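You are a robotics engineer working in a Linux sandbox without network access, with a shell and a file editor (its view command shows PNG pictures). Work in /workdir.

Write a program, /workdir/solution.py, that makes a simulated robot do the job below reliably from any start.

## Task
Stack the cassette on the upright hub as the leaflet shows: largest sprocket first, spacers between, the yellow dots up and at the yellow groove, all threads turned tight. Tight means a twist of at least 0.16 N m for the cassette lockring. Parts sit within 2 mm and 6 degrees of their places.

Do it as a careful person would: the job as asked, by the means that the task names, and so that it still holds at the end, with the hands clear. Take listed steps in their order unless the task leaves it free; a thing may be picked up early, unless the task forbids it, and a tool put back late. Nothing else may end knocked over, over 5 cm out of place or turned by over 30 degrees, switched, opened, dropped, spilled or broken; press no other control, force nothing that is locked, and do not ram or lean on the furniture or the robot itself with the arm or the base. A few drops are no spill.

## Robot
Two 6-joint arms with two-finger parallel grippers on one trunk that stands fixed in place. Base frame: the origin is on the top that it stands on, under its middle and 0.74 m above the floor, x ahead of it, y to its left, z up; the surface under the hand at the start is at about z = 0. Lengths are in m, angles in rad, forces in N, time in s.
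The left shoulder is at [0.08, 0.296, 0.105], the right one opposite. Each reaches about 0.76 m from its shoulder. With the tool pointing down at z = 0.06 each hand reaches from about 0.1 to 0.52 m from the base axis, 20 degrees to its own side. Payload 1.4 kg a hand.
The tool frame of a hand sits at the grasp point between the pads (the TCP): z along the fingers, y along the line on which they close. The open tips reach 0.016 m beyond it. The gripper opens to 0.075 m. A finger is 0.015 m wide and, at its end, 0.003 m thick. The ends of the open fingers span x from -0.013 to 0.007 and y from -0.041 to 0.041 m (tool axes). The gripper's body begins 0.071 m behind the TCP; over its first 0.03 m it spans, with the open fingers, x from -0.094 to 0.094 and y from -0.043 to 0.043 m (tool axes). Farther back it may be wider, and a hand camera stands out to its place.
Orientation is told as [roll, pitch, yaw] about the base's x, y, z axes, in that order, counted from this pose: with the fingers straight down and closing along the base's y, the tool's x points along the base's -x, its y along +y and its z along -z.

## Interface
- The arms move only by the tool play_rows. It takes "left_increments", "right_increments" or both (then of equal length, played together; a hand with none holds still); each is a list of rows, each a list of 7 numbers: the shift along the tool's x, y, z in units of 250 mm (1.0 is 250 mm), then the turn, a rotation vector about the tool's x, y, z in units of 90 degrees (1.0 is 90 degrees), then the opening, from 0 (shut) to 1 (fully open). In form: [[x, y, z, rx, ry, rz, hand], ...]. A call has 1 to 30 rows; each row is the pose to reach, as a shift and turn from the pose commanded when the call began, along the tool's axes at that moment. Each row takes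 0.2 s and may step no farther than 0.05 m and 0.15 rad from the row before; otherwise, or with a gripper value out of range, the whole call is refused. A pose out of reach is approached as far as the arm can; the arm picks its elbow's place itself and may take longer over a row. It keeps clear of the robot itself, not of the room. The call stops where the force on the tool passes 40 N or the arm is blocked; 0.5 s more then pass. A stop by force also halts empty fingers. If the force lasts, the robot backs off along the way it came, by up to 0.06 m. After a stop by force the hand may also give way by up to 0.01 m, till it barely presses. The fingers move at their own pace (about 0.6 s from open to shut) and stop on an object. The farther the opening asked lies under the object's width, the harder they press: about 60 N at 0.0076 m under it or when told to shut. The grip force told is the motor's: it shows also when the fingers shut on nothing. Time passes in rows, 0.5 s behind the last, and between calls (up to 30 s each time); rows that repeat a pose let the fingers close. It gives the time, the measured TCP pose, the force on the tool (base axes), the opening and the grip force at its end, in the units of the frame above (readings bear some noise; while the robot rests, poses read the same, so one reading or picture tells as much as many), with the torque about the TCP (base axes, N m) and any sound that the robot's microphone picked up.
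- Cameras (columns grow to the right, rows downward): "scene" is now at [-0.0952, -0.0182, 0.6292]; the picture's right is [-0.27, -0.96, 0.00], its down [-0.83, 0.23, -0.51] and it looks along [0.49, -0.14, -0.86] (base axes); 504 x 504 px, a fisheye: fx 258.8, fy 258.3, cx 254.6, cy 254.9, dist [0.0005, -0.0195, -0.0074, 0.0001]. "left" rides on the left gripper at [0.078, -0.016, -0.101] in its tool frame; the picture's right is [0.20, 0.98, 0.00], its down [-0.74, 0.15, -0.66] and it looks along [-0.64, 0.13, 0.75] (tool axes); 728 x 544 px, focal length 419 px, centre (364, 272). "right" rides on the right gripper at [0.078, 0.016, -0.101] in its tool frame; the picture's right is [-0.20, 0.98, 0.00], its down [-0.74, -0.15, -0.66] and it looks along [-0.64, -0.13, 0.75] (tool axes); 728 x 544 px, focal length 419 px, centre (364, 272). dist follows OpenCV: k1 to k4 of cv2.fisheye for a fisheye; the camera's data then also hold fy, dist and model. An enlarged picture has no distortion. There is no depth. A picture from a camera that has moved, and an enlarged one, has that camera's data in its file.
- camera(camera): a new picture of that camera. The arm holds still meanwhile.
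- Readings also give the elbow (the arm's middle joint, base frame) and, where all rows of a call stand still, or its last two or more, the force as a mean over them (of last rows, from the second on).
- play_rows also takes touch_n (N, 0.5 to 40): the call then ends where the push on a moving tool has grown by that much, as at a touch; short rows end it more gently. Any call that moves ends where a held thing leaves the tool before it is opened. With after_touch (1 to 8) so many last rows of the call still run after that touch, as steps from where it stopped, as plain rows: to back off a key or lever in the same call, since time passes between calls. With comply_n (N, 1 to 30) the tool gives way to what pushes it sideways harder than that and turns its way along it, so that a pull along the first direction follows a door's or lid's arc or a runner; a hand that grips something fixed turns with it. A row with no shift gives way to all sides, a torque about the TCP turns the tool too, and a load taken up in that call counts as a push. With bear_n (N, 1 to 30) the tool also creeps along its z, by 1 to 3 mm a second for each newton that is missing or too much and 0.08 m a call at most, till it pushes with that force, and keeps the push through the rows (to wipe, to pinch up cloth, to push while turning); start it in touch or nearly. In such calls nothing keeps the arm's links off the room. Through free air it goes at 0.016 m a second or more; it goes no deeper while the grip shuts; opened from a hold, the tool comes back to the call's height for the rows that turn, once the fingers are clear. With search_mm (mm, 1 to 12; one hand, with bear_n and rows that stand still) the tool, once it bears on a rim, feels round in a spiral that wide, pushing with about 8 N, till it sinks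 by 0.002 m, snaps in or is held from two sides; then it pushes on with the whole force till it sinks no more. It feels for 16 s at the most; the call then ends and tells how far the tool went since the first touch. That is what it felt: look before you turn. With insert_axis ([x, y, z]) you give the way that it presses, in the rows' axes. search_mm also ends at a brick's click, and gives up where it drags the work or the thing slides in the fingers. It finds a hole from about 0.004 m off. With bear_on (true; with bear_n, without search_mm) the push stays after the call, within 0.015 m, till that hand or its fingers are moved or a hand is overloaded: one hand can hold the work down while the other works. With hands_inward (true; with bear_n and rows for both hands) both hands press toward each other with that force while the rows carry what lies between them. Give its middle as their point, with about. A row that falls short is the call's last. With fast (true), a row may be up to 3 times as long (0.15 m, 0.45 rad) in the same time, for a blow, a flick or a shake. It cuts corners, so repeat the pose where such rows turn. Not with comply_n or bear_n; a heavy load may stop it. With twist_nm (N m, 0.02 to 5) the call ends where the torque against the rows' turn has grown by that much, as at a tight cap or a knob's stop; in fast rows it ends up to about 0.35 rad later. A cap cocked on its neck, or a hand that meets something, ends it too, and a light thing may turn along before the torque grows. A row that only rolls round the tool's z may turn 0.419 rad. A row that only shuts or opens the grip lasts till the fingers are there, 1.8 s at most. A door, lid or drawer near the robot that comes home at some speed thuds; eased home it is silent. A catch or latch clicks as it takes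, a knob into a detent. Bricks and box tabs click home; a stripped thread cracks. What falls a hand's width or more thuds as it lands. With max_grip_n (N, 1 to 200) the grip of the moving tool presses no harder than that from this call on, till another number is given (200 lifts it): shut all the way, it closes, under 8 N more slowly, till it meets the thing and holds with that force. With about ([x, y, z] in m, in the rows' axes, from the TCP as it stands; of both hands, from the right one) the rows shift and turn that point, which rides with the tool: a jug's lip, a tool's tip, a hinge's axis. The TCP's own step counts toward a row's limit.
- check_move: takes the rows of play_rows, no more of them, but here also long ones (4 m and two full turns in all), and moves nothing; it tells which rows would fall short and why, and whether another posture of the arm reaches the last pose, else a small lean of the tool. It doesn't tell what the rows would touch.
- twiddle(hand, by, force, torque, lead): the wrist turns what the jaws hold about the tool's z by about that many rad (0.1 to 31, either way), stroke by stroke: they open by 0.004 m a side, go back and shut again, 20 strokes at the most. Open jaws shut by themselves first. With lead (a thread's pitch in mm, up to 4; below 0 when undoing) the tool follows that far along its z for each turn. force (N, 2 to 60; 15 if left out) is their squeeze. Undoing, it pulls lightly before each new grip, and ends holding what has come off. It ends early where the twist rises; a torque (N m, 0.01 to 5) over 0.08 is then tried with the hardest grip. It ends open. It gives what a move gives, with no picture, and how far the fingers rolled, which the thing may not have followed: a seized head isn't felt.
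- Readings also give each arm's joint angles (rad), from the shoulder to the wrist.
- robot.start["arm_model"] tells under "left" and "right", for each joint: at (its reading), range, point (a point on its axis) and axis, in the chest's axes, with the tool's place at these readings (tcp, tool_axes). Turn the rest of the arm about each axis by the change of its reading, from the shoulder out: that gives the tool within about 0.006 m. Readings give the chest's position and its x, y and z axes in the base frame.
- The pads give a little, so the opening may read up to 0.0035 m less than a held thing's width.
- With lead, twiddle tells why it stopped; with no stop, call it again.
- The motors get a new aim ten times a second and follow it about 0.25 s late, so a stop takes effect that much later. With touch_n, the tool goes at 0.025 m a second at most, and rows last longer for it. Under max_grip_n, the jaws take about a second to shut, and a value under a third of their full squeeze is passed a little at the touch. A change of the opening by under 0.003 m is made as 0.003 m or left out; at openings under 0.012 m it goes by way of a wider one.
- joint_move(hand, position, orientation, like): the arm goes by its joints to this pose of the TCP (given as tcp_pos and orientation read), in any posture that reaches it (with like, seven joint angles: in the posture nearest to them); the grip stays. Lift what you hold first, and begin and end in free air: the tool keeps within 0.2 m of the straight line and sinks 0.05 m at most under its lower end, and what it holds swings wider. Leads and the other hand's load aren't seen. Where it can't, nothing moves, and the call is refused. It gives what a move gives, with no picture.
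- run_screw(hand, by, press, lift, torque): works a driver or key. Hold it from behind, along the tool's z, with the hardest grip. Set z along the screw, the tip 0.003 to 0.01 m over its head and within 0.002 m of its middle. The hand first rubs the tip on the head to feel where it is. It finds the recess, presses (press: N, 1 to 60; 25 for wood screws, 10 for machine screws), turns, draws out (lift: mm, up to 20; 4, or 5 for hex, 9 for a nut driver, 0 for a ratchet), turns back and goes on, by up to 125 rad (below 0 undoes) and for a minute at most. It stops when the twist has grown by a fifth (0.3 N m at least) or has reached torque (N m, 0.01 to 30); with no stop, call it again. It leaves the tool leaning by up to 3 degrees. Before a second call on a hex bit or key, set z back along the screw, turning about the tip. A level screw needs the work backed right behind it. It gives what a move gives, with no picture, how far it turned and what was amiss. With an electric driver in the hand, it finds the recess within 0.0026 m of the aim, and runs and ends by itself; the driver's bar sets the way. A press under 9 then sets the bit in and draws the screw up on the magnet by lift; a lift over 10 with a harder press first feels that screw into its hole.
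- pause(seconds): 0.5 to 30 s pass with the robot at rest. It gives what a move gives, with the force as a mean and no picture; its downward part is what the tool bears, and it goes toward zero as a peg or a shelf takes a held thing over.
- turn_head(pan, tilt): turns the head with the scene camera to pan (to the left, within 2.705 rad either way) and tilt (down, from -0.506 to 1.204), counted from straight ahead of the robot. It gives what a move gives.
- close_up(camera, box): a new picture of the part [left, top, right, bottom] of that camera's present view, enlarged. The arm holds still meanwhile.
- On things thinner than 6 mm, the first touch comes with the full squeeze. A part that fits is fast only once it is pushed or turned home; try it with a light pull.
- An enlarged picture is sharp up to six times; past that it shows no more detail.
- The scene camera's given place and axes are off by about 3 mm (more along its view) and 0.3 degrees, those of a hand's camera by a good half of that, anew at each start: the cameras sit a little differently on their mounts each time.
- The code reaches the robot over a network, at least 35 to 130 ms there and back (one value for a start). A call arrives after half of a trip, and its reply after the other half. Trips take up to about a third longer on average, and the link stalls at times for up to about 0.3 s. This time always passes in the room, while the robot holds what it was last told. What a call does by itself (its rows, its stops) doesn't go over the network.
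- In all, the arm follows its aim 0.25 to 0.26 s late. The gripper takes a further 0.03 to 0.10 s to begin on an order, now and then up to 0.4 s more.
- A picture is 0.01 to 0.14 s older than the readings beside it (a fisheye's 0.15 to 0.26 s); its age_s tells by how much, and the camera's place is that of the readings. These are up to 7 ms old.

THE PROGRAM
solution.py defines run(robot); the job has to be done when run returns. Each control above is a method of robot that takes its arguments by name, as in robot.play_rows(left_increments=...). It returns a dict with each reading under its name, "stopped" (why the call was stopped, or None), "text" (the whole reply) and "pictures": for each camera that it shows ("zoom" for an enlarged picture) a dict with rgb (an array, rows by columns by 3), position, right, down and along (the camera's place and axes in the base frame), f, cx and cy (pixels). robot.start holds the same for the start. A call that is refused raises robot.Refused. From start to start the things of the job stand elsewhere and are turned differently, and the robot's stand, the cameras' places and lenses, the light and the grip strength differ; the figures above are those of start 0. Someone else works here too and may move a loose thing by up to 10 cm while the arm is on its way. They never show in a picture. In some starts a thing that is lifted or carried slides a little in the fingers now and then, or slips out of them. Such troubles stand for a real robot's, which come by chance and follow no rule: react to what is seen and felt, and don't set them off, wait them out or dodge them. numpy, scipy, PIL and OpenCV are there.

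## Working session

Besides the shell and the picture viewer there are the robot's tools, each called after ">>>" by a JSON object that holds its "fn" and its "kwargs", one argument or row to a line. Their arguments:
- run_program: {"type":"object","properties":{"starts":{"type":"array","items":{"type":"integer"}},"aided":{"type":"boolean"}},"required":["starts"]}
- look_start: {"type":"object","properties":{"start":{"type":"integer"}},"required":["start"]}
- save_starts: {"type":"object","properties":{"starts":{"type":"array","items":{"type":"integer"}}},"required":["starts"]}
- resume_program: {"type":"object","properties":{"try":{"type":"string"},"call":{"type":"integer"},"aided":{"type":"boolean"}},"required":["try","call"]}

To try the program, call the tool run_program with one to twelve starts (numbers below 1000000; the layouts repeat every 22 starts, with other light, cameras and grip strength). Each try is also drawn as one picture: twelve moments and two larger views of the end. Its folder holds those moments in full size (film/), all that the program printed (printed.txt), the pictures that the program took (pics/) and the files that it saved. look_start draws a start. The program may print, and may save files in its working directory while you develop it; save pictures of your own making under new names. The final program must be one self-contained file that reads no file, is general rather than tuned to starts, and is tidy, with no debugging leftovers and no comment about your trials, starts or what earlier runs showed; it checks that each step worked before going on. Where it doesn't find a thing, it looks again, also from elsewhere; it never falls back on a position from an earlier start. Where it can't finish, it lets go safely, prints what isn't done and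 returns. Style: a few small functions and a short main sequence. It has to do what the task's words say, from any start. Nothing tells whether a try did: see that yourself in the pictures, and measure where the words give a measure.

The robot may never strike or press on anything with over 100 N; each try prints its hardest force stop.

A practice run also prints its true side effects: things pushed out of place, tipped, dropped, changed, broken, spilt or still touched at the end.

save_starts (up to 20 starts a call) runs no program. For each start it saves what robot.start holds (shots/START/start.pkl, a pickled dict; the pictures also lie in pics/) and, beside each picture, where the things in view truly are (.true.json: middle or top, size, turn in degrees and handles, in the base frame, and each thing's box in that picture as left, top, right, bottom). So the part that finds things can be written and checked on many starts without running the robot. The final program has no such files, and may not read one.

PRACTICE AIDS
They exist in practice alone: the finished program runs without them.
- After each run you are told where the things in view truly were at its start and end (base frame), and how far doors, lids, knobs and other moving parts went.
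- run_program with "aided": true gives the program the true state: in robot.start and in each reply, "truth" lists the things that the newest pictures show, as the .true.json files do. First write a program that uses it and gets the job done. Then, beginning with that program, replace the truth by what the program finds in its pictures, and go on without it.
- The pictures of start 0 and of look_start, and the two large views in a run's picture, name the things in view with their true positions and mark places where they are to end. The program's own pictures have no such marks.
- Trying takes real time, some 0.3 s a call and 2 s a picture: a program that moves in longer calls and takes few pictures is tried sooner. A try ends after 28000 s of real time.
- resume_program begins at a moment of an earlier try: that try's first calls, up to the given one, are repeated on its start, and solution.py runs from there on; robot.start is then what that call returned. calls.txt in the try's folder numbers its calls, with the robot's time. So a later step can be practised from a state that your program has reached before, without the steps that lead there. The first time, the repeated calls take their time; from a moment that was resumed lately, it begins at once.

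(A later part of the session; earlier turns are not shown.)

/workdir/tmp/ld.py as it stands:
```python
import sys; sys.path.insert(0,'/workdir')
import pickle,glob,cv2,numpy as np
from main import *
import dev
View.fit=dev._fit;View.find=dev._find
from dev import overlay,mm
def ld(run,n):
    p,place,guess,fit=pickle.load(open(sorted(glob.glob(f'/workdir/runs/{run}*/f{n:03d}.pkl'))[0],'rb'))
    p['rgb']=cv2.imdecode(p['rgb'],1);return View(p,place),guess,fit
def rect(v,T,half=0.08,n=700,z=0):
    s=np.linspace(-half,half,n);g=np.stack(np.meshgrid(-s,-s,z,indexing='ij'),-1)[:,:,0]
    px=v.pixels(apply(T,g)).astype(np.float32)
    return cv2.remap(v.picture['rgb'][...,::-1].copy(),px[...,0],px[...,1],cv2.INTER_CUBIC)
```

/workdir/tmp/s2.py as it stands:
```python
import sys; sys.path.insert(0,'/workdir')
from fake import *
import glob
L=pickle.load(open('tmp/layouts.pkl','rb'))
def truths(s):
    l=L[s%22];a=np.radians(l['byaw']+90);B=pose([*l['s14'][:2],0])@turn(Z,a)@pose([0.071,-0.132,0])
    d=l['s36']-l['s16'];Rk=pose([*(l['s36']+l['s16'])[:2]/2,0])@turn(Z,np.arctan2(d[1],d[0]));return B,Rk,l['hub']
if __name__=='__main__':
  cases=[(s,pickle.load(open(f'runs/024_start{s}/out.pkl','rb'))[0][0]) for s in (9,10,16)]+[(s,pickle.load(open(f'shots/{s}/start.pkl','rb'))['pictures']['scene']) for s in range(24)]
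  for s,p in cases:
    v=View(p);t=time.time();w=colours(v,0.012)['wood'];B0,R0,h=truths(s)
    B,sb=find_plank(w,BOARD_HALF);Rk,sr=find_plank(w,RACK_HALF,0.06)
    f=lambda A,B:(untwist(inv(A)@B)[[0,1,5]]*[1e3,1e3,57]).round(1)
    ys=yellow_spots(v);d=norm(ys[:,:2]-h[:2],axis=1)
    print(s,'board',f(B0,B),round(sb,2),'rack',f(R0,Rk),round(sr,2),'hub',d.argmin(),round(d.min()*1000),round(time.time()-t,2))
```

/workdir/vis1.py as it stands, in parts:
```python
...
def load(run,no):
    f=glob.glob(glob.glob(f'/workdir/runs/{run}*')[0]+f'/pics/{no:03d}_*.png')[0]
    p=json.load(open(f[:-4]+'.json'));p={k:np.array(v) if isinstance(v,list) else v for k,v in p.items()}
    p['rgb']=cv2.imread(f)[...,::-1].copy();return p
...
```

```bash
cd /workdir && cat dev.py solution.py tmp/sol_stack.py tmp/ed.py tmp/sum.sh tmp/dry.py
```

```text
"""dev harness: logging, overlays, checkpoints"""
import sys; sys.path.insert(0,'/workdir')
import main,pickle,time,os,glob,inspect
from main import *
np.set_printoptions(precision=2,suppress=True,linewidth=220)
class S: n=0;t=0;pic=0;truth={};keep=True;t0=time.time()
def note(*a): print(f'[{S.n} {S.t:.0f}s {time.time()-S.t0:.0f}r]',*a,file=open('log.txt','a'))
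def mm(T): 
    v=untwist(T);return f'{(v[:3]*1000).round(1)} {np.degrees(v[3:]).round(1)}'
class Rec:
    def __init__(s,robot): s.r=robot;s.start=robot.start;s.Refused=robot.Refused;s.see(robot.start)
    def see(s,r):
        for t in r.get('truth',[]) or []: S.truth[t.get('name')]=t
    def __getattr__(s,name):
        if name.startswith('__'): raise AttributeError(name)
        f=getattr(s.r,name)
        def g(**k):
            r=f(**k);S.n+=1;S.t=r.get('time',S.t);s.see(r)
            if name=='play_rows' and 'out of reach' in r['text']: note('  !!',[l for l in r['text'].split('\n') if 'out of reach' in l])
            snd=[l for l in r['text'].split('\n') if 'sound' in l or 'heard' in l]
            if r.get('stopped') or snd: note('  !!',name,r.get('stopped'),snd)
            return r
        return g
    def __reduce__(s): return (int,())
_fit=View.fit
def overlay(view,model,Ts):
    im=cv2.cvtColor(view.picture['rgb'],cv2.COLOR_RGB2BGR).copy()
    for T,c in zip(Ts,((255,128,0),(0,0,255))):
        for name,e in model:
            for u,v in view.outline(e,T)[1].clip(-999,3000): cv2.circle(im,(int(round(u*8)),int(round(v*8))),6,c,-1,cv2.LINE_AA,3)
    return im
def report(self,model,guess,f):
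    g=guess.reshape(-1,4,4);g=g[len(g)//2]
    who=inspect.stack()[2].function;S.pic+=1
    note(f'f{S.pic:03d}',who,'share',round(f.share,2),'off',mm(inv(g)@f.place),'at',(f.place[:3,3]*1000).round(1))
    cv2.imwrite(f'f{S.pic:03d}_{who}.jpg',overlay(self,model,[g,f.place]),[1,90])
    if S.keep: pickle.dump((dict(self.picture,rgb=cv2.imencode('.png',self.picture['rgb'])[1]),self.place,guess,f.place),open(f'f{S.pic:03d}.pkl','wb'))
def fit(self,model,guess,*a,**k):
    f=_fit(self,model,guess,*a,**k)
    if not S.inside: report(self,model,guess,f)
    return f
def find(self,mark,model,guess,*a,**k):
    S.inside=True;f=_find(self,mark,model,guess,*a,**k);S.inside=False
    report(self,model,guess,f)
    return f
_find=View.find;S.inside=False
View.fit=fit;View.find=find
def state(a,msg=''):
    note(msg,a.hand,'P',(a.tool[:3,3]*1000).round(1),'lag',((a.tool[:3,3]-a.aim[:3,3])*1000).round(1),np.degrees(untwist(a.tool@inv(a.aim))[3:]).round(1),'F',a.reply[a.hand+'_wrist_force'],'w',round(a.width*1000,1),a.reply[a.hand+'_gripper_force'])
import copyreg,types
def checkpoint(name,bench,**extra):
    ms=[(p.model,p.mark) for p in bench.parts]
    for p in bench.parts: p.model=p.mark=None
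    pickle.dump((S.n,S.pic,bench,extra),open(f'ck_{name}.pkl','wb'));note('CHECKPOINT',name,'call',S.n)
    for p,m in zip(bench.parts,ms): p.model,p.mark=m
def restore(robot,run,name):
    path=sorted(glob.glob(f'/workdir/runs/{run}*/ck_{name}.pkl'))[0]
    S.n,S.pic,bench,extra=pickle.load(open(path,'rb'));bench.robot=robot
    for a in bench.arms: a.robot=robot;a.__dict__.setdefault('barred',[]);a.__dict__.setdefault('part',None);a.__dict__.setdefault('hold',np.eye(4))
    for p,q in zip(bench.parts,cassette()): p.__dict__.update(dict(q.__dict__,rolled=p.rolled))
    return bench,extra
def spy(name):
    if not hasattr(main,name): return
    f=getattr(main,name)
    def g(*a,**k):
        t=time.time();r=f(*a,**k)
        if name=='plan_pinch':
            arm,grip,angle=r;back=-grip[:3,2];tip=(grip@pose(0.016*Z))[:3,3]
            note('plan',a[1].teeth,arm.hand,'from',round(np.degrees(np.arctan2(back[1],back[0]))),'tip',round(np.degrees(np.arctan2(tip[1],tip[0]))),'side',round(grip[2,1]),'turn',round(np.degrees(angle)),'rolled',round(np.degrees(a[1].rolled),1),round(time.time()-t,1))
        elif name=='plan_edge_grip':
            arm,grip,T=r;note('plan',a[1].name,arm.hand,'lean',round(np.degrees(np.arccos(-grip[2,2]))),'head',round(np.degrees(np.arctan2(grip[1,2],grip[0,2]))),'turn',round(np.degrees(heading(T))),round(time.time()-t,1))
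        elif name=='slip_on': note('slip_on ->',round(r*1000,1),'depth',round(a[2]*1000,1))
        elif name=='feel_rim': note('rim',round(r*1000,1))
        elif name=='wiggle':
            arm,grip=a[0],a[0].hold;hub=inspect.stack()[1].frame.f_locals.get('hub')
            if hub is not None: note('  wiggle',a[4],'part',mm(inv(hub)@arm.tool@inv(grip)),'aim',mm(inv(hub)@arm.aim@inv(grip)),'F',arm.reply[arm.hand+'_wrist_force'],'w',round(arm.width*1000,1))
        elif name=='find_stacked': note('STACKED',a[1].name,None if r is None else mm(lifted(r,-a[1].seat)))
        elif name=='calibrate': note('error',a[1].hand,np.degrees(a[1].error[:6]),a[1].error[6:]*1000)
        elif name=='seen_pinch': note('grip change',mm(a[0].hold@inv(r)))
        else:
            for x in list(a)+(list(r) if isinstance(r,tuple) else []):
                if isinstance(x,Arm): state(x,name)
        return r
    setattr(main,name,g);globals()[name]=g
for n in ('plan_pinch','pinch_racked','roll_in_slot','lift_from_slot','plan_edge_grip','slip_on','wiggle','find_stacked','calibrate','seen_pinch','fetch_pegged','feel_rim'): spy(n)

_init=Trouble.__init__
def tinit(self,*a):
    _init(self,*a);note('  ?? trouble',a,[f.function for f in inspect.stack()[1:7] if f.function not in('g','<lambda>','retry')])
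Trouble.__init__=tinit
_play=Arm.play
def play(self,poses,*a,**k):
    r=_play(self,poses,*a,**k)
    if S.verbose: state(self,'   '+inspect.stack()[2].function+'/'+inspect.stack()[3].function)
    return r
Arm.play=play;S.verbose=False
import sys; sys.path.insert(0,'/workdir')
from dev import *
import resource,traceback
def st(arm,hub,msg):
    r=arm.reply
    note(msg,'part',mm(inv(hub)@arm.held),'aim',mm(inv(hub)@arm.aim@inv(arm.hold)),'F',r[arm.hand+'_wrist_force'],'M',r[arm.hand+'_ft_torque'],'w',round(arm.width*1000,1))
def run(robot):
    robot=Rec(robot)
    bench,_=restore(robot,'033_start2','18')
    try:
        r=stack(bench,bench.parts[18])
        part=bench.parts[19]
        arm=fetch_pegged(bench,part)
        hub=line_up(bench,arm);note('hold',mm(arm.hold@pose([0.006,0,0.015])))
        lower(arm,hub,0.0105);lag=arm.lag
        main.wiggle(arm,lag@lifted(hub,0.004),0.001,0.0,1)
        hub=lifted(hub,height_over(arm,hub)-0.008)
        span=free_turn(room_at_hub(bench,arm,part,turn(Z,-STROKE)@arm.hold))
        height=0.008;push=0.004
        for k in range(30):
            a=np.linspace(0,span,int(span/0.06)+2)[1:]
            start=arm.aim
            done=arm.play(lag@lifted(hub,height-push-a/2/np.pi*0.00106)@turn(Z,-a)@arm.hold,twist_nm=0.25);st(arm,hub,f'stroke {k} {done}')
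            if not done: break
            push=0.001
            if k==0:
                arm.move(lifted(arm.aim,0.009),0.003,rest=1);st(arm,hub,'pulled')
            arm.relax();arm.grip(arm.width+0.008)
            arm.follow(lag@lifted(hub,height)@turn(Z,np.linspace(-span,0,int(span/0.14)+2))@arm.hold)
            view=arm.look(hub[:3,3],0.07)
            fit=view.find(part.model,part.model,lifted(hub,height),0.004,[0.002]*3+[0.04,0.04,0.06])
            note('seen',mm(inv(hub)@fit.place),'axis',mm(inv(hub)@on_axis(view,fit.place,hub)))
            height=max(height-span/2/np.pi*0.00106,part.seat)
            arm.settle(lifted(hub,height)@arm.hold,0.0015);lag=arm.lag
            arm.grip(0);st(arm,hub,'gripped')
            if not part.fits(arm.width): arm.grip(0.047);break
        arm.follow([arm.aim]*3);st(arm,hub,'zero rows')
        bench.look(hub[:3,3],0.08);arm.look(hub[:3,3],0.08)
        note(robot.pause(seconds=0.5)['text'])
        about=arm.aim@inv(arm.hold)
        for d in range(3,40,3):
            arm.move(about@turn(Z,-np.radians(d))@arm.hold,rest=1);st(arm,hub,f'over {d}')
        let_go(arm,0.02);arm.park();find_stacked(bench,part)
    except Trouble as e: note('TROUBLE',e,[x.name for x in traceback.extract_tb(e.__traceback__)][2:])
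def on_axis(view,T,hub):
    sight=T[:3,3]-view.place[:3,3]
    return moved(T,sight*((hub-T)[:2,3]@sight[:2])/(sight[:2]@sight[:2]))
import sys; sys.path.insert(0,'/workdir')
from dev import *
import resource,traceback
def run(robot):
    robot=Rec(robot)
    bench=Bench(robot);prepare(bench)
    try:
        for i,part in enumerate(bench.parts[:-1]):
            checkpoint(str(i),bench)
            r=stack(bench,part)
            if r is None or abs(r[2,3]-part.seat)>0.004: break
    except Trouble as e: note('TROUBLE',e,[x.name for x in traceback.extract_tb(e.__traceback__)][2:])
    checkpoint('end',bench)
    note('mem',resource.getrusage(0).ru_maxrss//1024,'cpu',time.process_time())
def sub(p,*pairs):
    p='/workdir/'+p;s=open(p).read()
    for a,b in pairs:
        assert s.count(a)==1,(p,a,s.count(a))
        s=s.replace(a,b)
    open(p,'w').write(s)
def between(p,a,b,new):
    p='/workdir/'+p;s=open(p).read();i=s.index(a);j=s.index(b,i) if b else len(s)
    open(p,'w').write(s[:i]+new+s[j:])
for r in /workdir/runs/$1*; do echo == $(basename $r) $(grep -c STACKED $r/log.txt) stacked; grep -h "STACKED" $r/log.txt | python3 -c "
import sys,re
o=[]
for l in sys.stdin:
    v=re.findall(r'\[([^\]]*)\]',l)
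    if len(v)<3: o.append('None');continue
    p=list(map(float,v[1].split()));a=list(map(float,v[2].split()));o.append(f'{p[2]:.1f}/{(a[0]**2+a[1]**2)**.5:.0f}')
print(' '.join(o))"; grep -h "TROUBLE\|mem\|!!" $r/log.txt | cut -c1-160; done
"""dry run of the motion planning: python3 tmp/dry.py j4deg layouts..."""
import sys; sys.path.insert(0,'/workdir/tmp')
from p6 import *
import main,traceback,glob,os
class Dummy:
    def __init__(s,*a): s.place=pose([0,0,.6]);s.picture=None
    def find(s,mark,model,guess,*a,**k): return Fit(guess,0.9,np.eye(6)*1e8) 
    def at_height(s,T,h): return T
def prep(s,j4):
    f=sorted(glob.glob(f'/workdir/runs/*_start{s}/ck_0.pkl'))
    b=setup(s)
    if f:
        try: o=pickle.load(open(f[-1],'rb'))[2];b.clutter=o.clutter
        except Exception: pass
    for a in b.arms:
        a.error[3]=np.radians(j4);a.told=links(a.base,np.array(PARKED[a.hand]))[-1];T=a.told@DOWN
        b.robot.r[a.hand+'_tcp_pos']=T[:3,3];b.robot.r[a.hand+'_orientation']=Rotation.from_matrix(T[:3,:3]).as_euler('xyz')
    for a in b.arms: a.reply=b.robot.r
    return b
if __name__=='__main__':
  j4=float(sys.argv[1]);out=[]
  main.Arm.look=lambda *a,**k:Dummy();main.Bench.look=lambda *a,**k:Dummy()
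  main.seen_pinch=lambda arm,part,grip,looks:(out.append('H') if len(looks)==1 else 0,grip)[1]
  main.find_stacked=lambda b,p:lifted(np.eye(4),p.seat)
  _roll=main.roll_in_slot
  def roll(arm,*a): out.append('~');return _roll(arm,*a)
  main.roll_in_slot=roll
  _grip=main.Arm.grip
  def grip(self,opening,**k):
    _grip(self,opening,**k)
    if opening==0: self.reply[self.hand+'_gripper_width']=cur[0];self.opening=cur[0]
    elif 0: pass
  main.Arm.grip=grip
  for nm in ('put_on_pinched','put_on_by_edge'):
    def w(f):
        def g(b,arm,*a): out.append(arm.hand[0]);return f(b,arm,*a)
        return g
    setattr(main,nm,w(getattr(main,nm)))
  for s in map(int,sys.argv[2:] or range(22)):
    t=time.time();del out[:]
    _V=main.View;b=prep(s,j4)
    for part in b.parts:
        cur=[0.0012 if part.peg is None else 2*part.radius-0.001];out.append(' ')
        try:
            if part is b.parts[-1]:
                arm,grips=plan_strokes(b,part);out.append(f'lock {arm.hand[0]} {5*(len(grips)-1)} lean{np.degrees(np.arccos(-grips[0][2,2])):.0f}');plan_edge_grip(b,part)
            else: stack(b,part)
        except Trouble as e:
            out.append(f'[{part.name}: {e} @{[x.name for x in traceback.extract_tb(e.__traceback__)][2:]}]')
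            if part in b.racked: b.racked.remove(part)
            if part not in b.stacked: b.stacked.append(part)
            for a in b.arms:
                a.load=a.load[:0];a.told=links(a.base,np.array(PARKED[a.hand]))[-1];T=a.told@DOWN
                b.robot.r[a.hand+'_tcp_pos']=T[:3,3];b.robot.r[a.hand+'_orientation']=Rotation.from_matrix(T[:3,:3]).as_euler('xyz')
            for a in b.arms: a.reply=b.robot.r
    print(s,''.join(out),f'rows {b.robot.rows} {time.time()-t:.0f}s',flush=True)
```

```bash
cd /workdir && ls runs/038_start2 | head -80; cut -c1-230 runs/038_start2/log.txt | head -70; cat tmp/p6.py; cat fake.py
```

```text
calls.txt
f090.pkl
f090_spot_pegged.jpg
f091.pkl
f091_line_up.jpg
f092.pkl
f092_find_hub_again.jpg
f093.pkl
f093_find_stacked.jpg
f094.pkl
f094_spot_pegged.jpg
f095.pkl
f095_line_up.jpg
f096.pkl
f096_find_hub_again.jpg
f097.pkl
f097_run.jpg
f098.pkl
f098_run.jpg
f099.pkl
f099_run.jpg
f100.pkl
f100_run.jpg
f101.pkl
f101_run.jpg
f102.pkl
f102_run.jpg
f103.pkl
f103_run.jpg
f104.pkl
f104_run.jpg
f105.pkl
f105_run.jpg
f106.pkl
f106_run.jpg
f107.pkl
f107_run.jpg
f108.pkl
f108_run.jpg
f109.pkl
f109_run.jpg
f110.pkl
f110_run.jpg
f111.pkl
f111_run.jpg
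f112.pkl
f112_run.jpg
f113.pkl
f113_run.jpg
f114.pkl
f114_run.jpg
film
film.png
log.txt
pics
printed.txt
solution.py
[555 0s 1r] plan the 11 tooth sprocket right lean 25 head -90 turn 0 0.0
[557 1161s 4r] f090 spot_pegged share 0.57 off [ 5.  -0.8 -0.2] [ 0.6 -1.2 -0.5] at [ 201.2 -326.1   23.8]
[563 1172s 13r] f091 line_up share 0.6 off [-0.3  0.6  0.7] [ 0.2 -0.8 -0.7] at [308.   18.3 188.1]
[563 1172s 14r] f092 find_hub_again share 0.6 off [ 1.3  0.2 -0.5] [-0.8  0.6  0.7] at [305.6  18.8 161.5]
[569 1180s 33r] rim 1.6
[574 1187s 42r]   wiggle 1 part [-0.7 -0.3 -0.2] [-0.6  0.3 -0.3] aim [ 0.7  0.1 -0.3] [-0.4  0.1  0.1] F [2.8, 3.3, 2.3] w 47.3
[574 1187s 42r] slip_on -> -0.2 depth 0.3
[580 1198s 58r] f093 find_stacked share 0.68 off [-0.   0.1 -0.5] [ 0.1 -0.3  0.1] at [307.   18.9 160.3]
[580 1198s 58r] STACKED the 11 tooth sprocket [-0.   0.1 -0.4] [ 0.1 -0.3  0.1]
[580 1198s 59r] plan the lockring right lean 25 head -60 turn -30 0.5
[582 1203s 62r] f094 spot_pegged share 0.85 off [ 3.4 -4.1  1.9] [-0.9 -0.1 -4.1] at [ 189.9 -414.5   28.7]
[592 1217s 71r] f095 line_up share 0.6 off [0.3 1.7 2.5] [ 0.2 -0.5 -0. ] at [306.4  18.  194. ]
[592 1217s 71r] f096 find_hub_again share 0.7 off [ 2.1 -0.5 -0.5] [-0.4 -0.3  1. ] at [304.8  19.5 161.5]
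[592 1217s 71r] hold [-0.4 -0.9 -3.5] [113.4 113.6 -25.8]
[597 1225s 86r]   wiggle 1 part [0.2 0.6 9.6] [-0.8  0.2  0. ] aim [-0.9  0.6  3.9] [-0.2  0.   0.1] F [0.6, 0.1, 3.3] w 38.7
[598 1230s 94r] stroke 0 True part [0.4 0.6 7.1] [ -0.5  -0.1 -79.5] aim [-0.9  0.6  3.6] [ -0.2  -0.1 -79.9] F [-0.7, -2.6, -0.1] M [0.01, 0.0, 0.03] w 38.7
[599 1232s 95r] pulled part [0.1 1.  7.7] [  0.5  -0.  -79.8] aim [-0.8  0.6 12.6] [ -0.2  -0.1 -79.9] F [-1.4, -2.4, -4.3] M [0.36, -0.05, 0.01] w 38.7
[603 1237s 99r] f097 run share 0.73 off [-1.9  2.  -2.8] [-0.4 -0.2 -1.7] at [306.7  17.6 168.2]
[603 1237s 99r] seen [-1.8  1.9  5.2] [-0.4 -0.2 -1.7] axis [-2.1  0.3  4.1] [-0.4 -0.2 -1.7]
[604 1239s 100r] gripped part [-0.5  0.1  8.4] [-0.2  0.2 -0. ] aim [-0.8  0.6  7.9] [-0.2  0.   0.1] F [0.3, -0.6, -0.4] M [-0.01, 0.0, -0.01] w 38.5
[605 1244s 104r] stroke 1 True part [-3.2 -0.1  8.1] [ -1.1   0.4 -79.4] aim [0.1 0.1 6.1] [  0.    0.1 -79.9] F [-0.8, 0.3, 0.0] M [-0.4, -0.05, 0.04] w 38.5
[609 1249s 107r] f098 run share 0.71 off [-1.7  2.1 -2.7] [-0.4 -0.2  1.6] at [306.5  17.4 168.1]
[609 1249s 107r] seen [-1.6  2.1  5.1] [-0.4 -0.2  1.6] axis [-1.9  0.3  4. ] [-0.4 -0.2  1.6]
[610 1251s 108r] gripped part [-0.7 -1.2  7.6] [-0.2  0.4 -0.3] aim [0.1 0.1 7.3] [0.1 0.  0.1] F [0.2, 0.2, 0.3] M [-0.11, -0.05, 0.01] w 37.8
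[611 1256s 112r] stroke 2 True part [-4.5 -0.9  7.7] [ -0.9   0.8 -79.5] aim [-0.1  1.1  6.2] [  0.1   0.  -79.8] F [-1.1, -3.6, -0.2] M [-0.04, -0.03, 0.11] w 37.8
[615 1261s 115r] f099 run share 0.7 off [-1.6  2.  -2.5] [-0.5 -0.3 -3.1] at [306.5  17.5 168.1]
[615 1261s 115r] seen [-1.6  1.9  5. ] [-0.5 -0.3 -3.1] axis [-1.8  0.2  4. ] [-0.5 -0.3 -3.1]
[616 1263s 116r] gripped part [-0.6  0.   7.1] [0.1 0.6 0.2] aim [-0.1  1.1  7.4] [ 0.1 -0.1  0.2] F [-0.8, 0.1, -0.1] M [-0.04, -0.13, -0.04] w 38.1
[617 1269s 119r] stroke 3 True part [-3.7 -0.1  7.4] [ -0.5   0.5 -79.7] aim [-1.2  0.9  6.6] [  0.1  -0.1 -80.1] F [1.5, 2.0, 1.4] M [-0.02, -0.04, 0.07] w 37.8
[621 1273s 122r] f100 run share 0.68 off [-1.4  1.9 -2.5] [-0.6 -0.2 -0.5] at [306.2  17.6 167.9]
[621 1273s 122r] seen [-1.3  1.8  4.8] [-0.6 -0.2 -0.5] axis [-1.6  0.2  3.8] [-0.6 -0.2 -0.5]
[628 1280s 125r] gripped part [-0.3 -0.4  6.9] [ 0.2 -0.   0. ] aim [-0.2  0.2  7.1] [ 0.1 -0.2  0.1] F [0.4, -1.0, -0.2] M [0.05, 0.0, -0.01] w 38.5
[629 1285s 129r] stroke 4 True part [-3.1 -0.3  7.1] [ -0.9   0.  -79.7] aim [-0.1  0.1  6.1] [ -0.1  -0.1 -79.9] F [1.0, 1.0, 1.3] M [-0.14, -0.01, 0.03] w 38.5
[633 1290s 133r] f101 run share 0.73 off [-0.8  1.6 -2.6] [-0.6 -0.1  2.6] at [305.7  17.9 167.5]
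[633 1290s 133r] seen [-0.8  1.5  4.5] [-0.6 -0.1  2.6] axis [-1.   0.1  3.6] [-0.6 -0.1  2.6]
[634 1292s 134r] gripped part [-0.6 -1.5  6.7] [-0.3  0.2 -0. ] aim [-0.1  0.1  7.4] [-0.1  0.   0.1] F [-0.9, -0.3, 0.0] M [-0.06, -0.15, 0.03] w 37.8
[635 1297s 138r] stroke 5 True part [-4.8 -0.8  6.4] [ -1.    0.4 -79.3] aim [-0.7  1.5  6.3] [  0.2  -0.2 -79.8] F [-0.2, -1.4, 0.7] M [-0.12, -0.03, 0.08] w 37.8
[639 1302s 141r] f102 run share 0.73 off [-1.3  1.4 -2.9] [-0.5 -0.2 -2.2] at [306.2  18.1 167. ]
[639 1302s 141r] seen [-1.3  1.4  4. ] [-0.5 -0.2 -2.2] axis [-1.4  0.2  3.2] [-0.5 -0.2 -2.2]
[640 1304s 142r] gripped part [-0.7 -0.1  7. ] [-0.3  0.1  0.1] aim [-0.7  1.5  7.6] [ 0.  -0.2  0.2] F [1.0, 0.7, 1.9] M [-0.04, 0.0, -0.02] w 37.8
[641 1310s 145r] stroke 6 True part [-3.4 -0.1  7.4] [ -0.8   0.  -80. ] aim [0.2 2.  6.2] [  0.4  -0.  -80.2] F [2.1, 2.1, 1.7] M [0.0, 0.14, 0.05] w 37.8
[645 1314s 149r] f103 run share 0.73 off [-1.1  1.5 -2.9] [-0.5 -0.2  0.1] at [305.9  18.  166.8]
[645 1314s 149r] seen [-1.   1.5  3.7] [-0.5 -0.2  0.1] axis [-1.2  0.2  2.9] [-0.5 -0.2  0.1]
[648 1318s 150r] gripped part [-0.5  0.3  6.7] [ 0.2 -0.   0.1] aim [-0.8  0.8  6.2] [ 0.4 -0.1 -0.1] F [-0.8, 0.0, -0.4] M [-0.01, -0.06, -0.06] w 38.5
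[649 1323s 154r] stroke 7 True part [-2.6 -0.2  6.7] [ -0.7   0.5 -79.8] aim [-1.1  0.3  4.3] [  0.4   0.3 -80. ] F [0.6, -2.0, 0.7] M [0.02, 0.08, 0.06] w 38.5
[653 1328s 164r] f104 run share 0.73 off [-0.4  0.9 -2.3] [-0.6 -0.1  2.8] at [305.3  18.6 167.2]
[653 1328s 164r] seen [-0.4  0.8  4.1] [-0.6 -0.1  2.8] axis [-0.5  0.   3.6] [-0.6 -0.1  2.8]
[655 1330s 165r] gripped part [-0.7  0.5  5.9] [ 0.2 -0.   0. ] aim [-1.2  1.3  6.3] [ 0.2 -0.3 -0. ] F [-1.8, -0.7, -0.2] M [0.01, -0.04, -0.02] w 38.5
[656 1336s 169r] stroke 8 True part [-2.9 -0.1  5.8] [ -0.8  -0.2 -79.3] aim [-0.5  1.5  5.5] [  0.2  -0.3 -79.8] F [0.8, -0.4, -0.2] M [-0.13, -0.13, 0.02] w 38.5
[660 1341s 173r] f105 run share 0.71 off [-1.3  1.7 -2.4] [-0.6 -0.1  6. ] at [306.1  17.8 166.8]
[660 1341s 173r] seen [-1.2  1.7  3.7] [-0.6 -0.1  6. ] axis [-1.4  0.2  2.8] [-0.6 -0.1  6. ]
[666 1347s 176r] gripped part [-0.3  0.7  5.6] [ 0.1  0.1 -0. ] aim [0.3 1.7 7.4] [-0.   0.  -0.2] F [-0.9, 0.0, 0.0] M [-0.04, 0.08, 0.0] w 38.5
[667 1353s 180r] stroke 9 True part [-2.1  0.1  5.7] [ -0.7   0.1 -80.1] aim [0.3 1.3 6.4] [ -0.    0.  -80.3] F [2.8, 3.8, 3.3] M [-0.02, 0.2, 0.09] w 38.5
[671 1358s 184r] f106 run share 0.73 off [-1.3  2.2 -2.5] [-0.5 -0.2  0.7] at [306.2  17.4 166.5]
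[671 1358s 184r] seen [-1.3  2.1  3.4] [-0.5 -0.2  0.7] axis [-1.6  0.2  2.2] [-0.5 -0.2  0.7]
[675 1363s 186r] gripped part [-0.4 -0.5  4.4] [-0.2 -0.  -0.1] aim [0.4 1.2 5.9] [ 0.1 -0.1 -0.1] F [-1.3, -0.1, -0.1] M [-0.02, 0.01, 0.0] w 38.3
[676 1368s 190r] stroke 10 True part [-3.5 -0.2  4.2] [ -0.9   0.2 -79.8] aim [0.2 1.5 5.2] [ -0.3   0.2 -80. ] F [-1.1, -4.5, 0.4] M [0.14, -0.12, 0.07] w 38.3
[680 1373s 193r] f107 run share 0.73 off [-0.9  1.9 -2.7] [-0.5 -0.2  3.6] at [305.7  17.6 166. ]
[680 1373s 193r] seen [-0.8  1.8  2.9] [-0.5 -0.2  3.6] axis [-1.1  0.1  1.9] [-0.5 -0.2  3.6]
[683 1376s 195r] gripped part [-0.5 -0.5  4.9] [0.1 0.1 0.1] aim [0.2 1.2 6.4] [ 0.  -0.1 -0.1] F [0.2, 0.7, 0.2] M [-0.04, -0.02, -0.01] w 38.5
[684 1382s 199r] stroke 11 True part [-3.5 -0.1  5.2] [ -1.1   0.3 -79.5] aim [0.9 1.4 5.5] [  0.2  -0.1 -80.1] F [0.4, -0.1, 0.4] M [-0.2, 0.11, 0.08] w 38.5
[688 1387s 202r] f108 run share 0.73 off [-1.8  2.1 -2.1] [-0.6 -0.2 -1. ] at [306.7  17.4 166.4]
[688 1387s 202r] seen [-1.8  2.   3.3] [-0.6 -0.2 -1. ] axis [-2.1  0.3  2.2] [-0.6 -0.2 -1. ]
[689 1388s 203r] gripped part [-0.6  0.1  5.4] [-0.2  0.2 -0.3] aim [0.9 1.4 6.8] [ 0.1 -0.2 -0.1] F [-1.6, -0.2, 0.2] M [0.03, -0.09, 0.0] w 38.1
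[690 1394s 207r] stroke 12 True part [-3.4 -0.2  5.5] [ -0.2   0.2 -80.4] aim [0.6 1.  5.2] [  0.3   0.1 -80.1] F [-0.2, -0.7, -0.3] M [0.21, -0.03, 0.05] w 38.1
[694 1399s 210r] f109 run share 0.73 off [-1.2  1.4 -2.9] [-0.4 -0.1  1.1] at [306.1  18.1 165.3]
[694 1399s 210r] seen [-1.2  1.4  2.3] [-0.4 -0.1  1.1] axis [-1.4  0.2  1.5] [-0.4 -0.1  1.1]
[697 1402s 212r] gripped part [-0.8  0.3  5.4] [ 0.2 -0.  -0.1] aim [-0.4  1.6  4.6] [ 0.2 -0.2 -0.1] F [-0.7, -0.5, 0.2] M [0.04, -0.03, -0.07] w 38.3
[698 1408s 215r] stroke 13 True part [-2.8 -0.1  5.4] [ -1.    0.4 -79.4] aim [-0.   1.2  3. ] [  0.1   0.  -80. ] F [-0.6, 0.2, -0.4] M [-0.27, 0.02, 0.04] w 38.3
[702 1412s 227r] f110 run share 0.7 off [-1.4  2.  -2.5] [-0.5 -0.2  4. ] at [306.2  17.5 165.5]
import sys; sys.path.insert(0,'/workdir/tmp')
from s2 import *
def setup(s):
    b=Bench(Fake(s));B,R,h=truths(s);b.board,b.rack,b.hub=B,R,pose([*h[:2],HUB_HEIGHT])@turn(Z,np.pi)
    v=View(pickle.load(open(f'shots/{s}/start.pkl','rb'))['pictures']['scene'])
    class C:
        def gap(s,balls): return np.full(balls.shape[:-2],1.0)
    b.clutter=C();return b
if __name__=='__main__':
  for s in range(22):
    b=setup(s);out=[];t=time.time()
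    for part in b.parts:
        if part.peg is not None:
            try:
                arm,grip,T=plan_edge_grip(b,part);peg=b.board@part.peg
                r=min(least_room(arm,[peg@grip,lifted(peg,.03)@grip],wide_enough(part),'board'),least_room(arm,[lifted(b.hub,h)@T@grip for h in (.03,part.seat)],wide_enough(part),'hub'))
                out.append(f'{arm.hand[0]}{round(np.degrees(np.arccos(-grip[2,2])))}/{round(r*1000)}')
            except Trouble: out.append('XXX')
        else: b.racked.remove(part)
        b.stacked.append(part)
    print(s,' '.join(out),round(time.time()-t,1))
import sys; sys.path.insert(0,'/workdir')
from main import *
import pickle,time
np.set_printoptions(precision=3,suppress=True,linewidth=200)
class Fake:
    def __init__(s,n):
        s.start=pickle.load(open(f'/workdir/shots/{n}/start.pkl','rb'));s.r=dict(s.start);s.rows=0
    def camera(s,camera):
        p=s.start['pictures'].get(camera)
        return dict(s.r,pictures={camera:p})
    def play_rows(s,**kw):
        for h in ('left','right'):
            if h+'_increments' in kw:
                rows=np.array(kw[h+'_increments']);s.rows+=len(rows)
                T0=pose(s.r[h+'_tcp_pos'],Rotation.from_euler('xyz',s.r[h+'_orientation']).as_matrix())@DOWN
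                Ts=np.concatenate([T0[None],T0@twist(rows[:,:6]*ROW_UNITS)]);st=untwist(inv(Ts[:-1])@Ts[1:])
                assert norm(st[:,:3],axis=1).max()<0.05 and norm(st[:,3:],axis=1).max()<0.15
                T=Ts[-1]@DOWN;s.r=dict(s.r);s.r[h+'_tcp_pos']=T[:3,3];s.r[h+'_orientation']=Rotation.from_matrix(T[:3,:3]).as_euler('xyz');s.r[h+'_gripper_width']=rows[-1,6]*0.075;s.r['stopped']=None
        return s.r
```

View /workdir/runs/038_start2/f095_line_up.jpg

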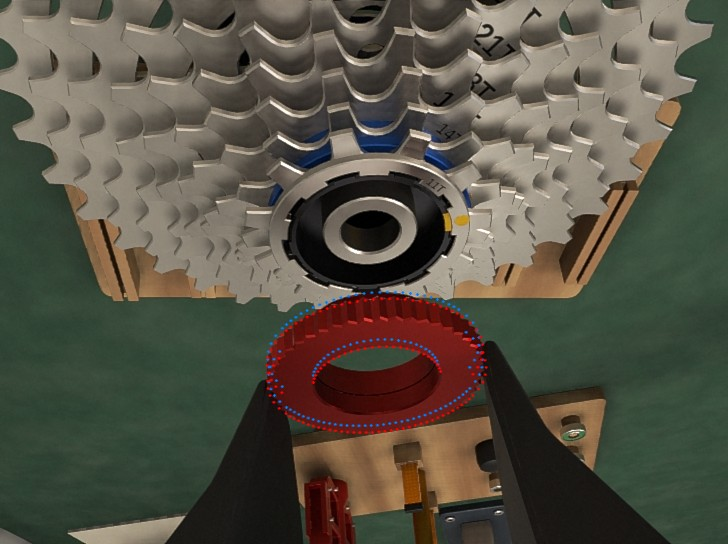

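View /workdir/runs/038_start2/f094_spot_pegged.jpg

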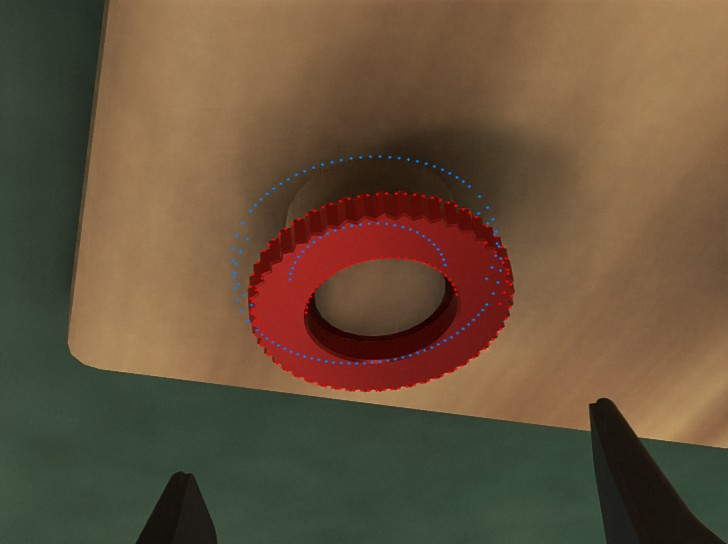

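View /workdir/runs/038_start2/f098_run.jpg

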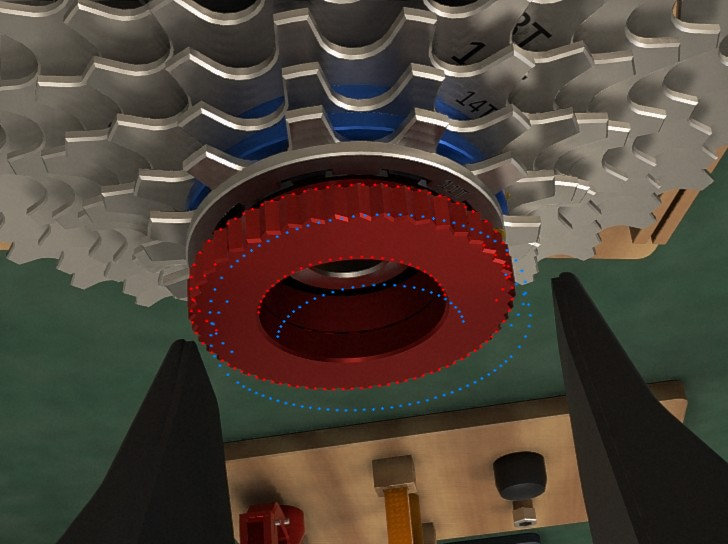

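```bash
cd /workdir && cat runs/038_start2/printed.txt | cut -c1-250 | tail -70; cut -c1-230 runs/038_start2/log.txt | tail -38; cat tmp/ck.py; python3 -c "
import json
for t in json.load(open('shots/2/pics/000_scene.true.json')): print(t)
" 2>&1 | cut -c1-260 | head -50
```

```text
[722 1457s 299r] stroke 17 True part [-2.2 -0.3  4.6] [ -0.3  -0.1 -79.3] aim [0.2 0.4 2.7] [  0.3   0.  -80. ] F [4.5, 2.4, 3.0] M [0.09, 0.24, 0.24] w 38.5
[726 1462s 317r] f114 run share 0.71 off [-1.8  1.7 -1.6] [-0.6 -0.2  0.1] at [306.6  17.8 165.4]
[726 1462s 317r] seen [-1.8  1.7  2.4] [-0.6 -0.2  0.1] axis [-2.   0.3  1.5] [-0.6 -0.2  0.1]
[727 1464s 325r] gripped part [-0.4 -1.3  3.7] [ 0.2  0.  -0.1] aim [0.3 0.4 4. ] [ 0.2 -0.2 -0. ] F [0.2, -0.9, 0.6] M [0.02, -0.08, -0.02] w 37.8
[728 1465s 338r]   !! play_rows stopped in row 3 (right hand): the torque grew by the amount asked; the commanded pose is now the measured one []
[729 1466s 348r] stroke 18 False part [-0.  -2.2  3.9] [-0.6  0.1 -5.6] aim [ 0.1 -2.3  3.8] [-0.6  0.1 -5.5] F [-0.3, -1.0, 0.6] M [-0.01, 0.05, -0.02] w 37.6
[730 1467s 360r] zero rows part [-0.  -2.2  3.9] [-0.6  0.1 -5.6] aim [ 0.1 -2.3  3.8] [-0.6  0.1 -5.5] F [0.0, 0.0, 0.3] M [0.02, 0.02, 0.01] w 37.6
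[733 1469s 376r] time: 1468.8
left_tcp_pos: [-0.0269, 0.6735, 0.4278]
left_orientation: [0.002, -1.44, 1.8]
left_wrist_force: [-0.1, 0.3, -0.5]
left_mean force: [-0.08, 0.18, 0.27]
left_ft_torque: [0.01, 0.0, -0.02]
left_gripper_width: 0.0117
left_gripper_force: 0.1
left_joint angles: [-1.798, -0.29, 0.0, 1.489, 0.504, 1.574, 0.0]
left_elbow: [0.0729, 0.2462, 0.358]
right_tcp_pos: [0.3081, 0.0209, 0.1832]
right_orientation: [0.004, -0.481, 1.487]
right_wrist_force: [-0.8, -0.4, 0.3]
right_mean force: [-0.11, -0.37, -0.15]
right_ft_torque: [0.04, -0.02, 0.05]
right_gripper_width: 0.0376
right_gripper_force: 51.7
right_joint angles: [0.857, 0.316, 0.0, 1.243, 1.185, 1.292, -0.576]
right_elbow: [0.1269, -0.2231, 0.356]
chest position: [-0.0001, 0.0, 0.1048]
chest axes: [[1.0, 0.0, 0.0], [0.0, 1.0, 0.0], [0.0, 0.0, 1.0]]
head pan, tilt: [-0.3, 1.0]
[734 1470s 387r] over 3 part [-0.2 -2.1  3.8] [-0.7  0.1 -7. ] aim [ 0.1 -2.3  3.8] [-0.6  0.1 -8.5] F [-0.3, 0.7, -0.1] M [-0.14, 0.1, 0.26] w 37.6
[735 1471s 397r] over 6 part [-0.4 -2.2  4. ] [-0.7  0.2 -9.4] aim [ 0.1 -2.3  3.8] [ -0.6   0.  -11.5] F [0.6, 0.6, 1.4] M [-0.05, -0.1, 0.27] w 37.6
[736 1472s 407r] over 9 part [-0.5 -2.4  3.9] [ -0.6   0.2 -12.6] aim [ 0.1 -2.3  3.8] [ -0.6   0.  -14.5] F [1.2, -0.5, 1.0] M [0.09, -0.12, 0.29] w 37.6
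[737 1473s 418r] over 12 part [-0.7 -2.8  3.8] [ -0.9   0.4 -14.7] aim [ 0.1 -2.3  3.8] [ -0.6   0.  -17.5] F [1.9, -0.1, 1.9] M [-0.05, 0.17, 0.53] w 37.6
[738 1474s 427r] over 15 part [-1.3 -4.5  4.1] [ -1.    0.3 -19.2] aim [ 0.1 -2.3  3.8] [ -0.6  -0.  -20.5] F [2.3, -0.6, 0.3] M [0.01, 0.13, 0.19] w 36.7
[739 1475s 427r] over 18 part [-2.2 -5.3  4.2] [ -1.3   0.3 -21.8] aim [ 0.1 -2.3  3.8] [ -0.6  -0.  -23.5] F [1.6, 1.6, 0.3] M [0.02, 0.18, 0.25] w 36.5
[740 1476s 428r]   !! play_rows stopped in row 2 (right hand): the held thing left the tool; the commanded pose is now the measured one []
[741 1477s 428r]   ?? trouble ('the right arm was held up',) ['follow', 'move', 'run', '<module>', '_run_code', '_run_module_as_main']
[741 1477s 428r] TROUBLE the right arm was held up ['follow']
import sys; sys.path.insert(0,'/workdir');sys.path.insert(0,'/workdir/tmp')
from ld import *
import dev,time
dev.note=lambda *a:None
def ck(run,name='end'): return dev.restore(None,run,name)[0]
def why(arm,q,width=None,near=()):
    plate=Solid(pose(arm.base*(1,1,0)),[.034,.093,.049]);q=np.array([q]);upper,fore,camera,hand,fingers=arm.balls(q,width)
    load=carried(arm.forward(q)@inv(arm.hold),arm.part.balls() if arm.part and not near else np.zeros((0,4)))
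    parts=dict(upper=upper,fore=fore,cam=camera,hand=hand,fing=fingers);out={'play':0.005+0.15*np.minimum(q-LOW,HIGH-q).min()}
    if load.shape[1]: parts['load']=load
    other=np.concatenate(arm.other.balls(arm.other.inverse(arm.other.tool)))
    for k,b in parts.items():
        for n,s in arm.obstacles(): out[f'{k}/{n}']=min(out.get(f'{k}/{n}',9),s.gap(b)[0])
        out[k+'/other']=gap_between(b,other)[0]-0.015
        if k in('hand','fing','load'): out[k+'/foot']=plate.gap(b)[0]-.011;out[k+'/upper']=gap_between(b,upper)[0]-.011
        out[k+'/pole']=TRUNK.gap(b)[0]
    out['cam/foot']=plate.gap(camera)[0]-.002;out['cam/upper']=gap_between(camera,upper)[0]-.002
    return round(arm.room(q,width,near)[0]*1000,1),[(k,round(float(v)*1000,1)) for k,v in sorted(out.items(),key=lambda kv:kv[1])[:4]]
time_s
things
```

```bash
cd /workdir && cat tmp/ld.py; python3 -c "
import json
for t in json.load(open('shots/2/pics/000_scene.true.json'))['things']: print(t)
" 2>&1 | cut -c1-260 | head -50; cat runs/038_start2/printed.txt; ls runs/038_start2/pics | tail; tail -5 runs/038_start2/calls.txt
```

```text
import sys; sys.path.insert(0,'/workdir')
import pickle,glob,cv2,numpy as np
from main import *
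import dev
View.fit=dev._fit;View.find=dev._find
from dev import overlay,mm
def ld(run,n):
    p,place,guess,fit=pickle.load(open(sorted(glob.glob(f'/workdir/runs/{run}*/f{n:03d}.pkl'))[0],'rb'))
    p['rgb']=cv2.imdecode(p['rgb'],1);return View(p,place),guess,fit
def rect(v,T,half=0.08,n=700,z=0):
    s=np.linspace(-half,half,n);g=np.stack(np.meshgrid(-s,-s,z,indexing='ij'),-1)[:,:,0]
    px=v.pixels(apply(T,g)).astype(np.float32)
    return cv2.remap(v.picture['rgb'][...,::-1].copy(),px[...,0],px[...,1],cv2.INTER_CUBIC)
{'name': 'thirty six tooth sprocket', 'centre': [0.444, 0.132, 0.086], 'size': [0.149, 0.149, 0.002], 'yaw': 73.0, 'tilt': 89, 'foot_top_z': [0.012, 0.161], 'box': [83, 283, 133, 317]}
{'name': 'sprocket spacer', 'centre': [0.383, -0.167, 0.027], 'size': [0.041, 0.04, 0.002], 'yaw': -100.0, 'tilt': 0, 'foot_top_z': [0.026, 0.028]}
{'name': 'thirty two tooth sprocket', 'centre': [0.407, 0.143, 0.078], 'size': [0.133, 0.133, 0.002], 'yaw': 73.0, 'tilt': 89, 'foot_top_z': [0.012, 0.145], 'box': [85, 297, 131, 327]}
{'name': 'sprocket spacer', 'centre': [0.371, -0.238, 0.027], 'size': [0.041, 0.04, 0.002], 'yaw': -100.0, 'tilt': 0, 'foot_top_z': [0.026, 0.028]}
{'name': 'twenty eight tooth sprocket', 'centre': [0.371, 0.154, 0.07], 'size': [0.117, 0.117, 0.002], 'yaw': 73.0, 'tilt': 89, 'foot_top_z': [0.012, 0.129], 'box': [87, 313, 129, 338]}
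{'name': 'sprocket spacer', 'centre': [0.359, -0.309, 0.027], 'size': [0.041, 0.04, 0.002], 'yaw': -100.0, 'tilt': 0, 'foot_top_z': [0.026, 0.028]}
{'name': 'twenty four tooth sprocket', 'centre': [0.334, 0.165, 0.062], 'size': [0.101, 0.101, 0.002], 'yaw': 73.0, 'tilt': 89, 'foot_top_z': [0.012, 0.113], 'box': [89, 327, 126, 351]}
{'name': 'sprocket spacer', 'centre': [0.346, -0.38, 0.027], 'size': [0.041, 0.04, 0.002], 'yaw': -100.0, 'tilt': 0, 'foot_top_z': [0.026, 0.028]}
{'name': 'twenty one tooth sprocket', 'centre': [0.297, 0.177, 0.056], 'size': [0.089, 0.088, 0.002], 'yaw': 73.0, 'tilt': 90, 'foot_top_z': [0.012, 0.1], 'box': [92, 344, 125, 362]}
{'name': 'sprocket spacer', 'centre': [0.334, -0.451, 0.027], 'size': [0.041, 0.04, 0.002], 'yaw': -100.0, 'tilt': 0, 'foot_top_z': [0.026, 0.028]}
{'name': 'eighteen tooth sprocket', 'centre': [0.261, 0.188, 0.05], 'size': [0.077, 0.076, 0.002], 'yaw': 73.0, 'tilt': 90, 'foot_top_z': [0.012, 0.088], 'box': [94, 359, 124, 376]}
{'name': 'sixteen tooth sprocket', 'centre': [0.224, 0.199, 0.046], 'size': [0.069, 0.068, 0.002], 'yaw': 73.0, 'tilt': 90, 'foot_top_z': [0.012, 0.08], 'box': [95, 373, 123, 388]}
{'name': 'fourteen tooth sprocket', 'centre': [0.232, -0.153, 0.025], 'size': [0.061, 0.06, 0.002], 'yaw': -100.0, 'tilt': 0, 'foot_top_z': [0.024, 0.026], 'box': [217, 321, 240, 341]}
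{'name': 'twelve tooth sprocket', 'centre': [0.216, -0.241, 0.025], 'size': [0.053, 0.052, 0.002], 'yaw': -100.0, 'tilt': 0, 'foot_top_z': [0.024, 0.026], 'box': [251, 312, 269, 329]}
{'name': 'eleven tooth sprocket', 'centre': [0.202, -0.325, 0.026], 'size': [0.049, 0.049, 0.003], 'yaw': -100.0, 'tilt': 0, 'foot_top_z': [0.024, 0.027], 'box': [279, 303, 294, 319]}
{'name': 'amber reflector', 'centre': [0.35, 0.423, 0.039], 'size': [0.005, 0.014, 0.054], 'yaw': -90.0, 'tilt': 0, 'foot_top_z': [0.012, 0.066], 'box': [39, 358, 49, 369]}
775_zoom.json
775_zoom.png
781_zoom.json
781_zoom.png
787_zoom.json
787_zoom.png
792_zoom.json
792_zoom.png
793_zoom.json
793_zoom.png
737 1473.0 s play_rows
738 1474.0 s play_rows
739 1475.0 s play_rows
740 1476.0 s play_rows
741 1476.9 s joint_move
```

```bash
cd /workdir && grep -h "f0[0-9][0-9] run\|f1[0-9][0-9] run" runs/038_start2/log.txt | sed 's/.*at //' | tr '\n' ' '; python3 -c "
import cv2,numpy as np
a=cv2.imread('runs/038_start2/pics/792_zoom.png');b=cv2.imread('runs/038_start2/pics/793_zoom.png')
a=cv2.resize(a,(544,544));cv2.imwrite('tmp/a.png',np.hstack([a,b]))"
```

```text
[306.7  17.6 168.2] [306.5  17.4 168.1] [306.5  17.5 168.1] [306.2  17.6 167.9] [305.7  17.9 167.5] [306.2  18.1 167. ] [305.9  18.  166.8] [305.3  18.6 167.2] [306.1  17.8 166.8] [306.2  17.4 166.5] [305.7  17.6 166. ] [306.7  17.4 166.4] [306.1  18.1 165.3] [306.2  17.5 165.5] [305.8  18.  165.4] [306.4  17.7 165. ] [306.5  17.8 165.1] [306.6  17.8 165.4] 
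```

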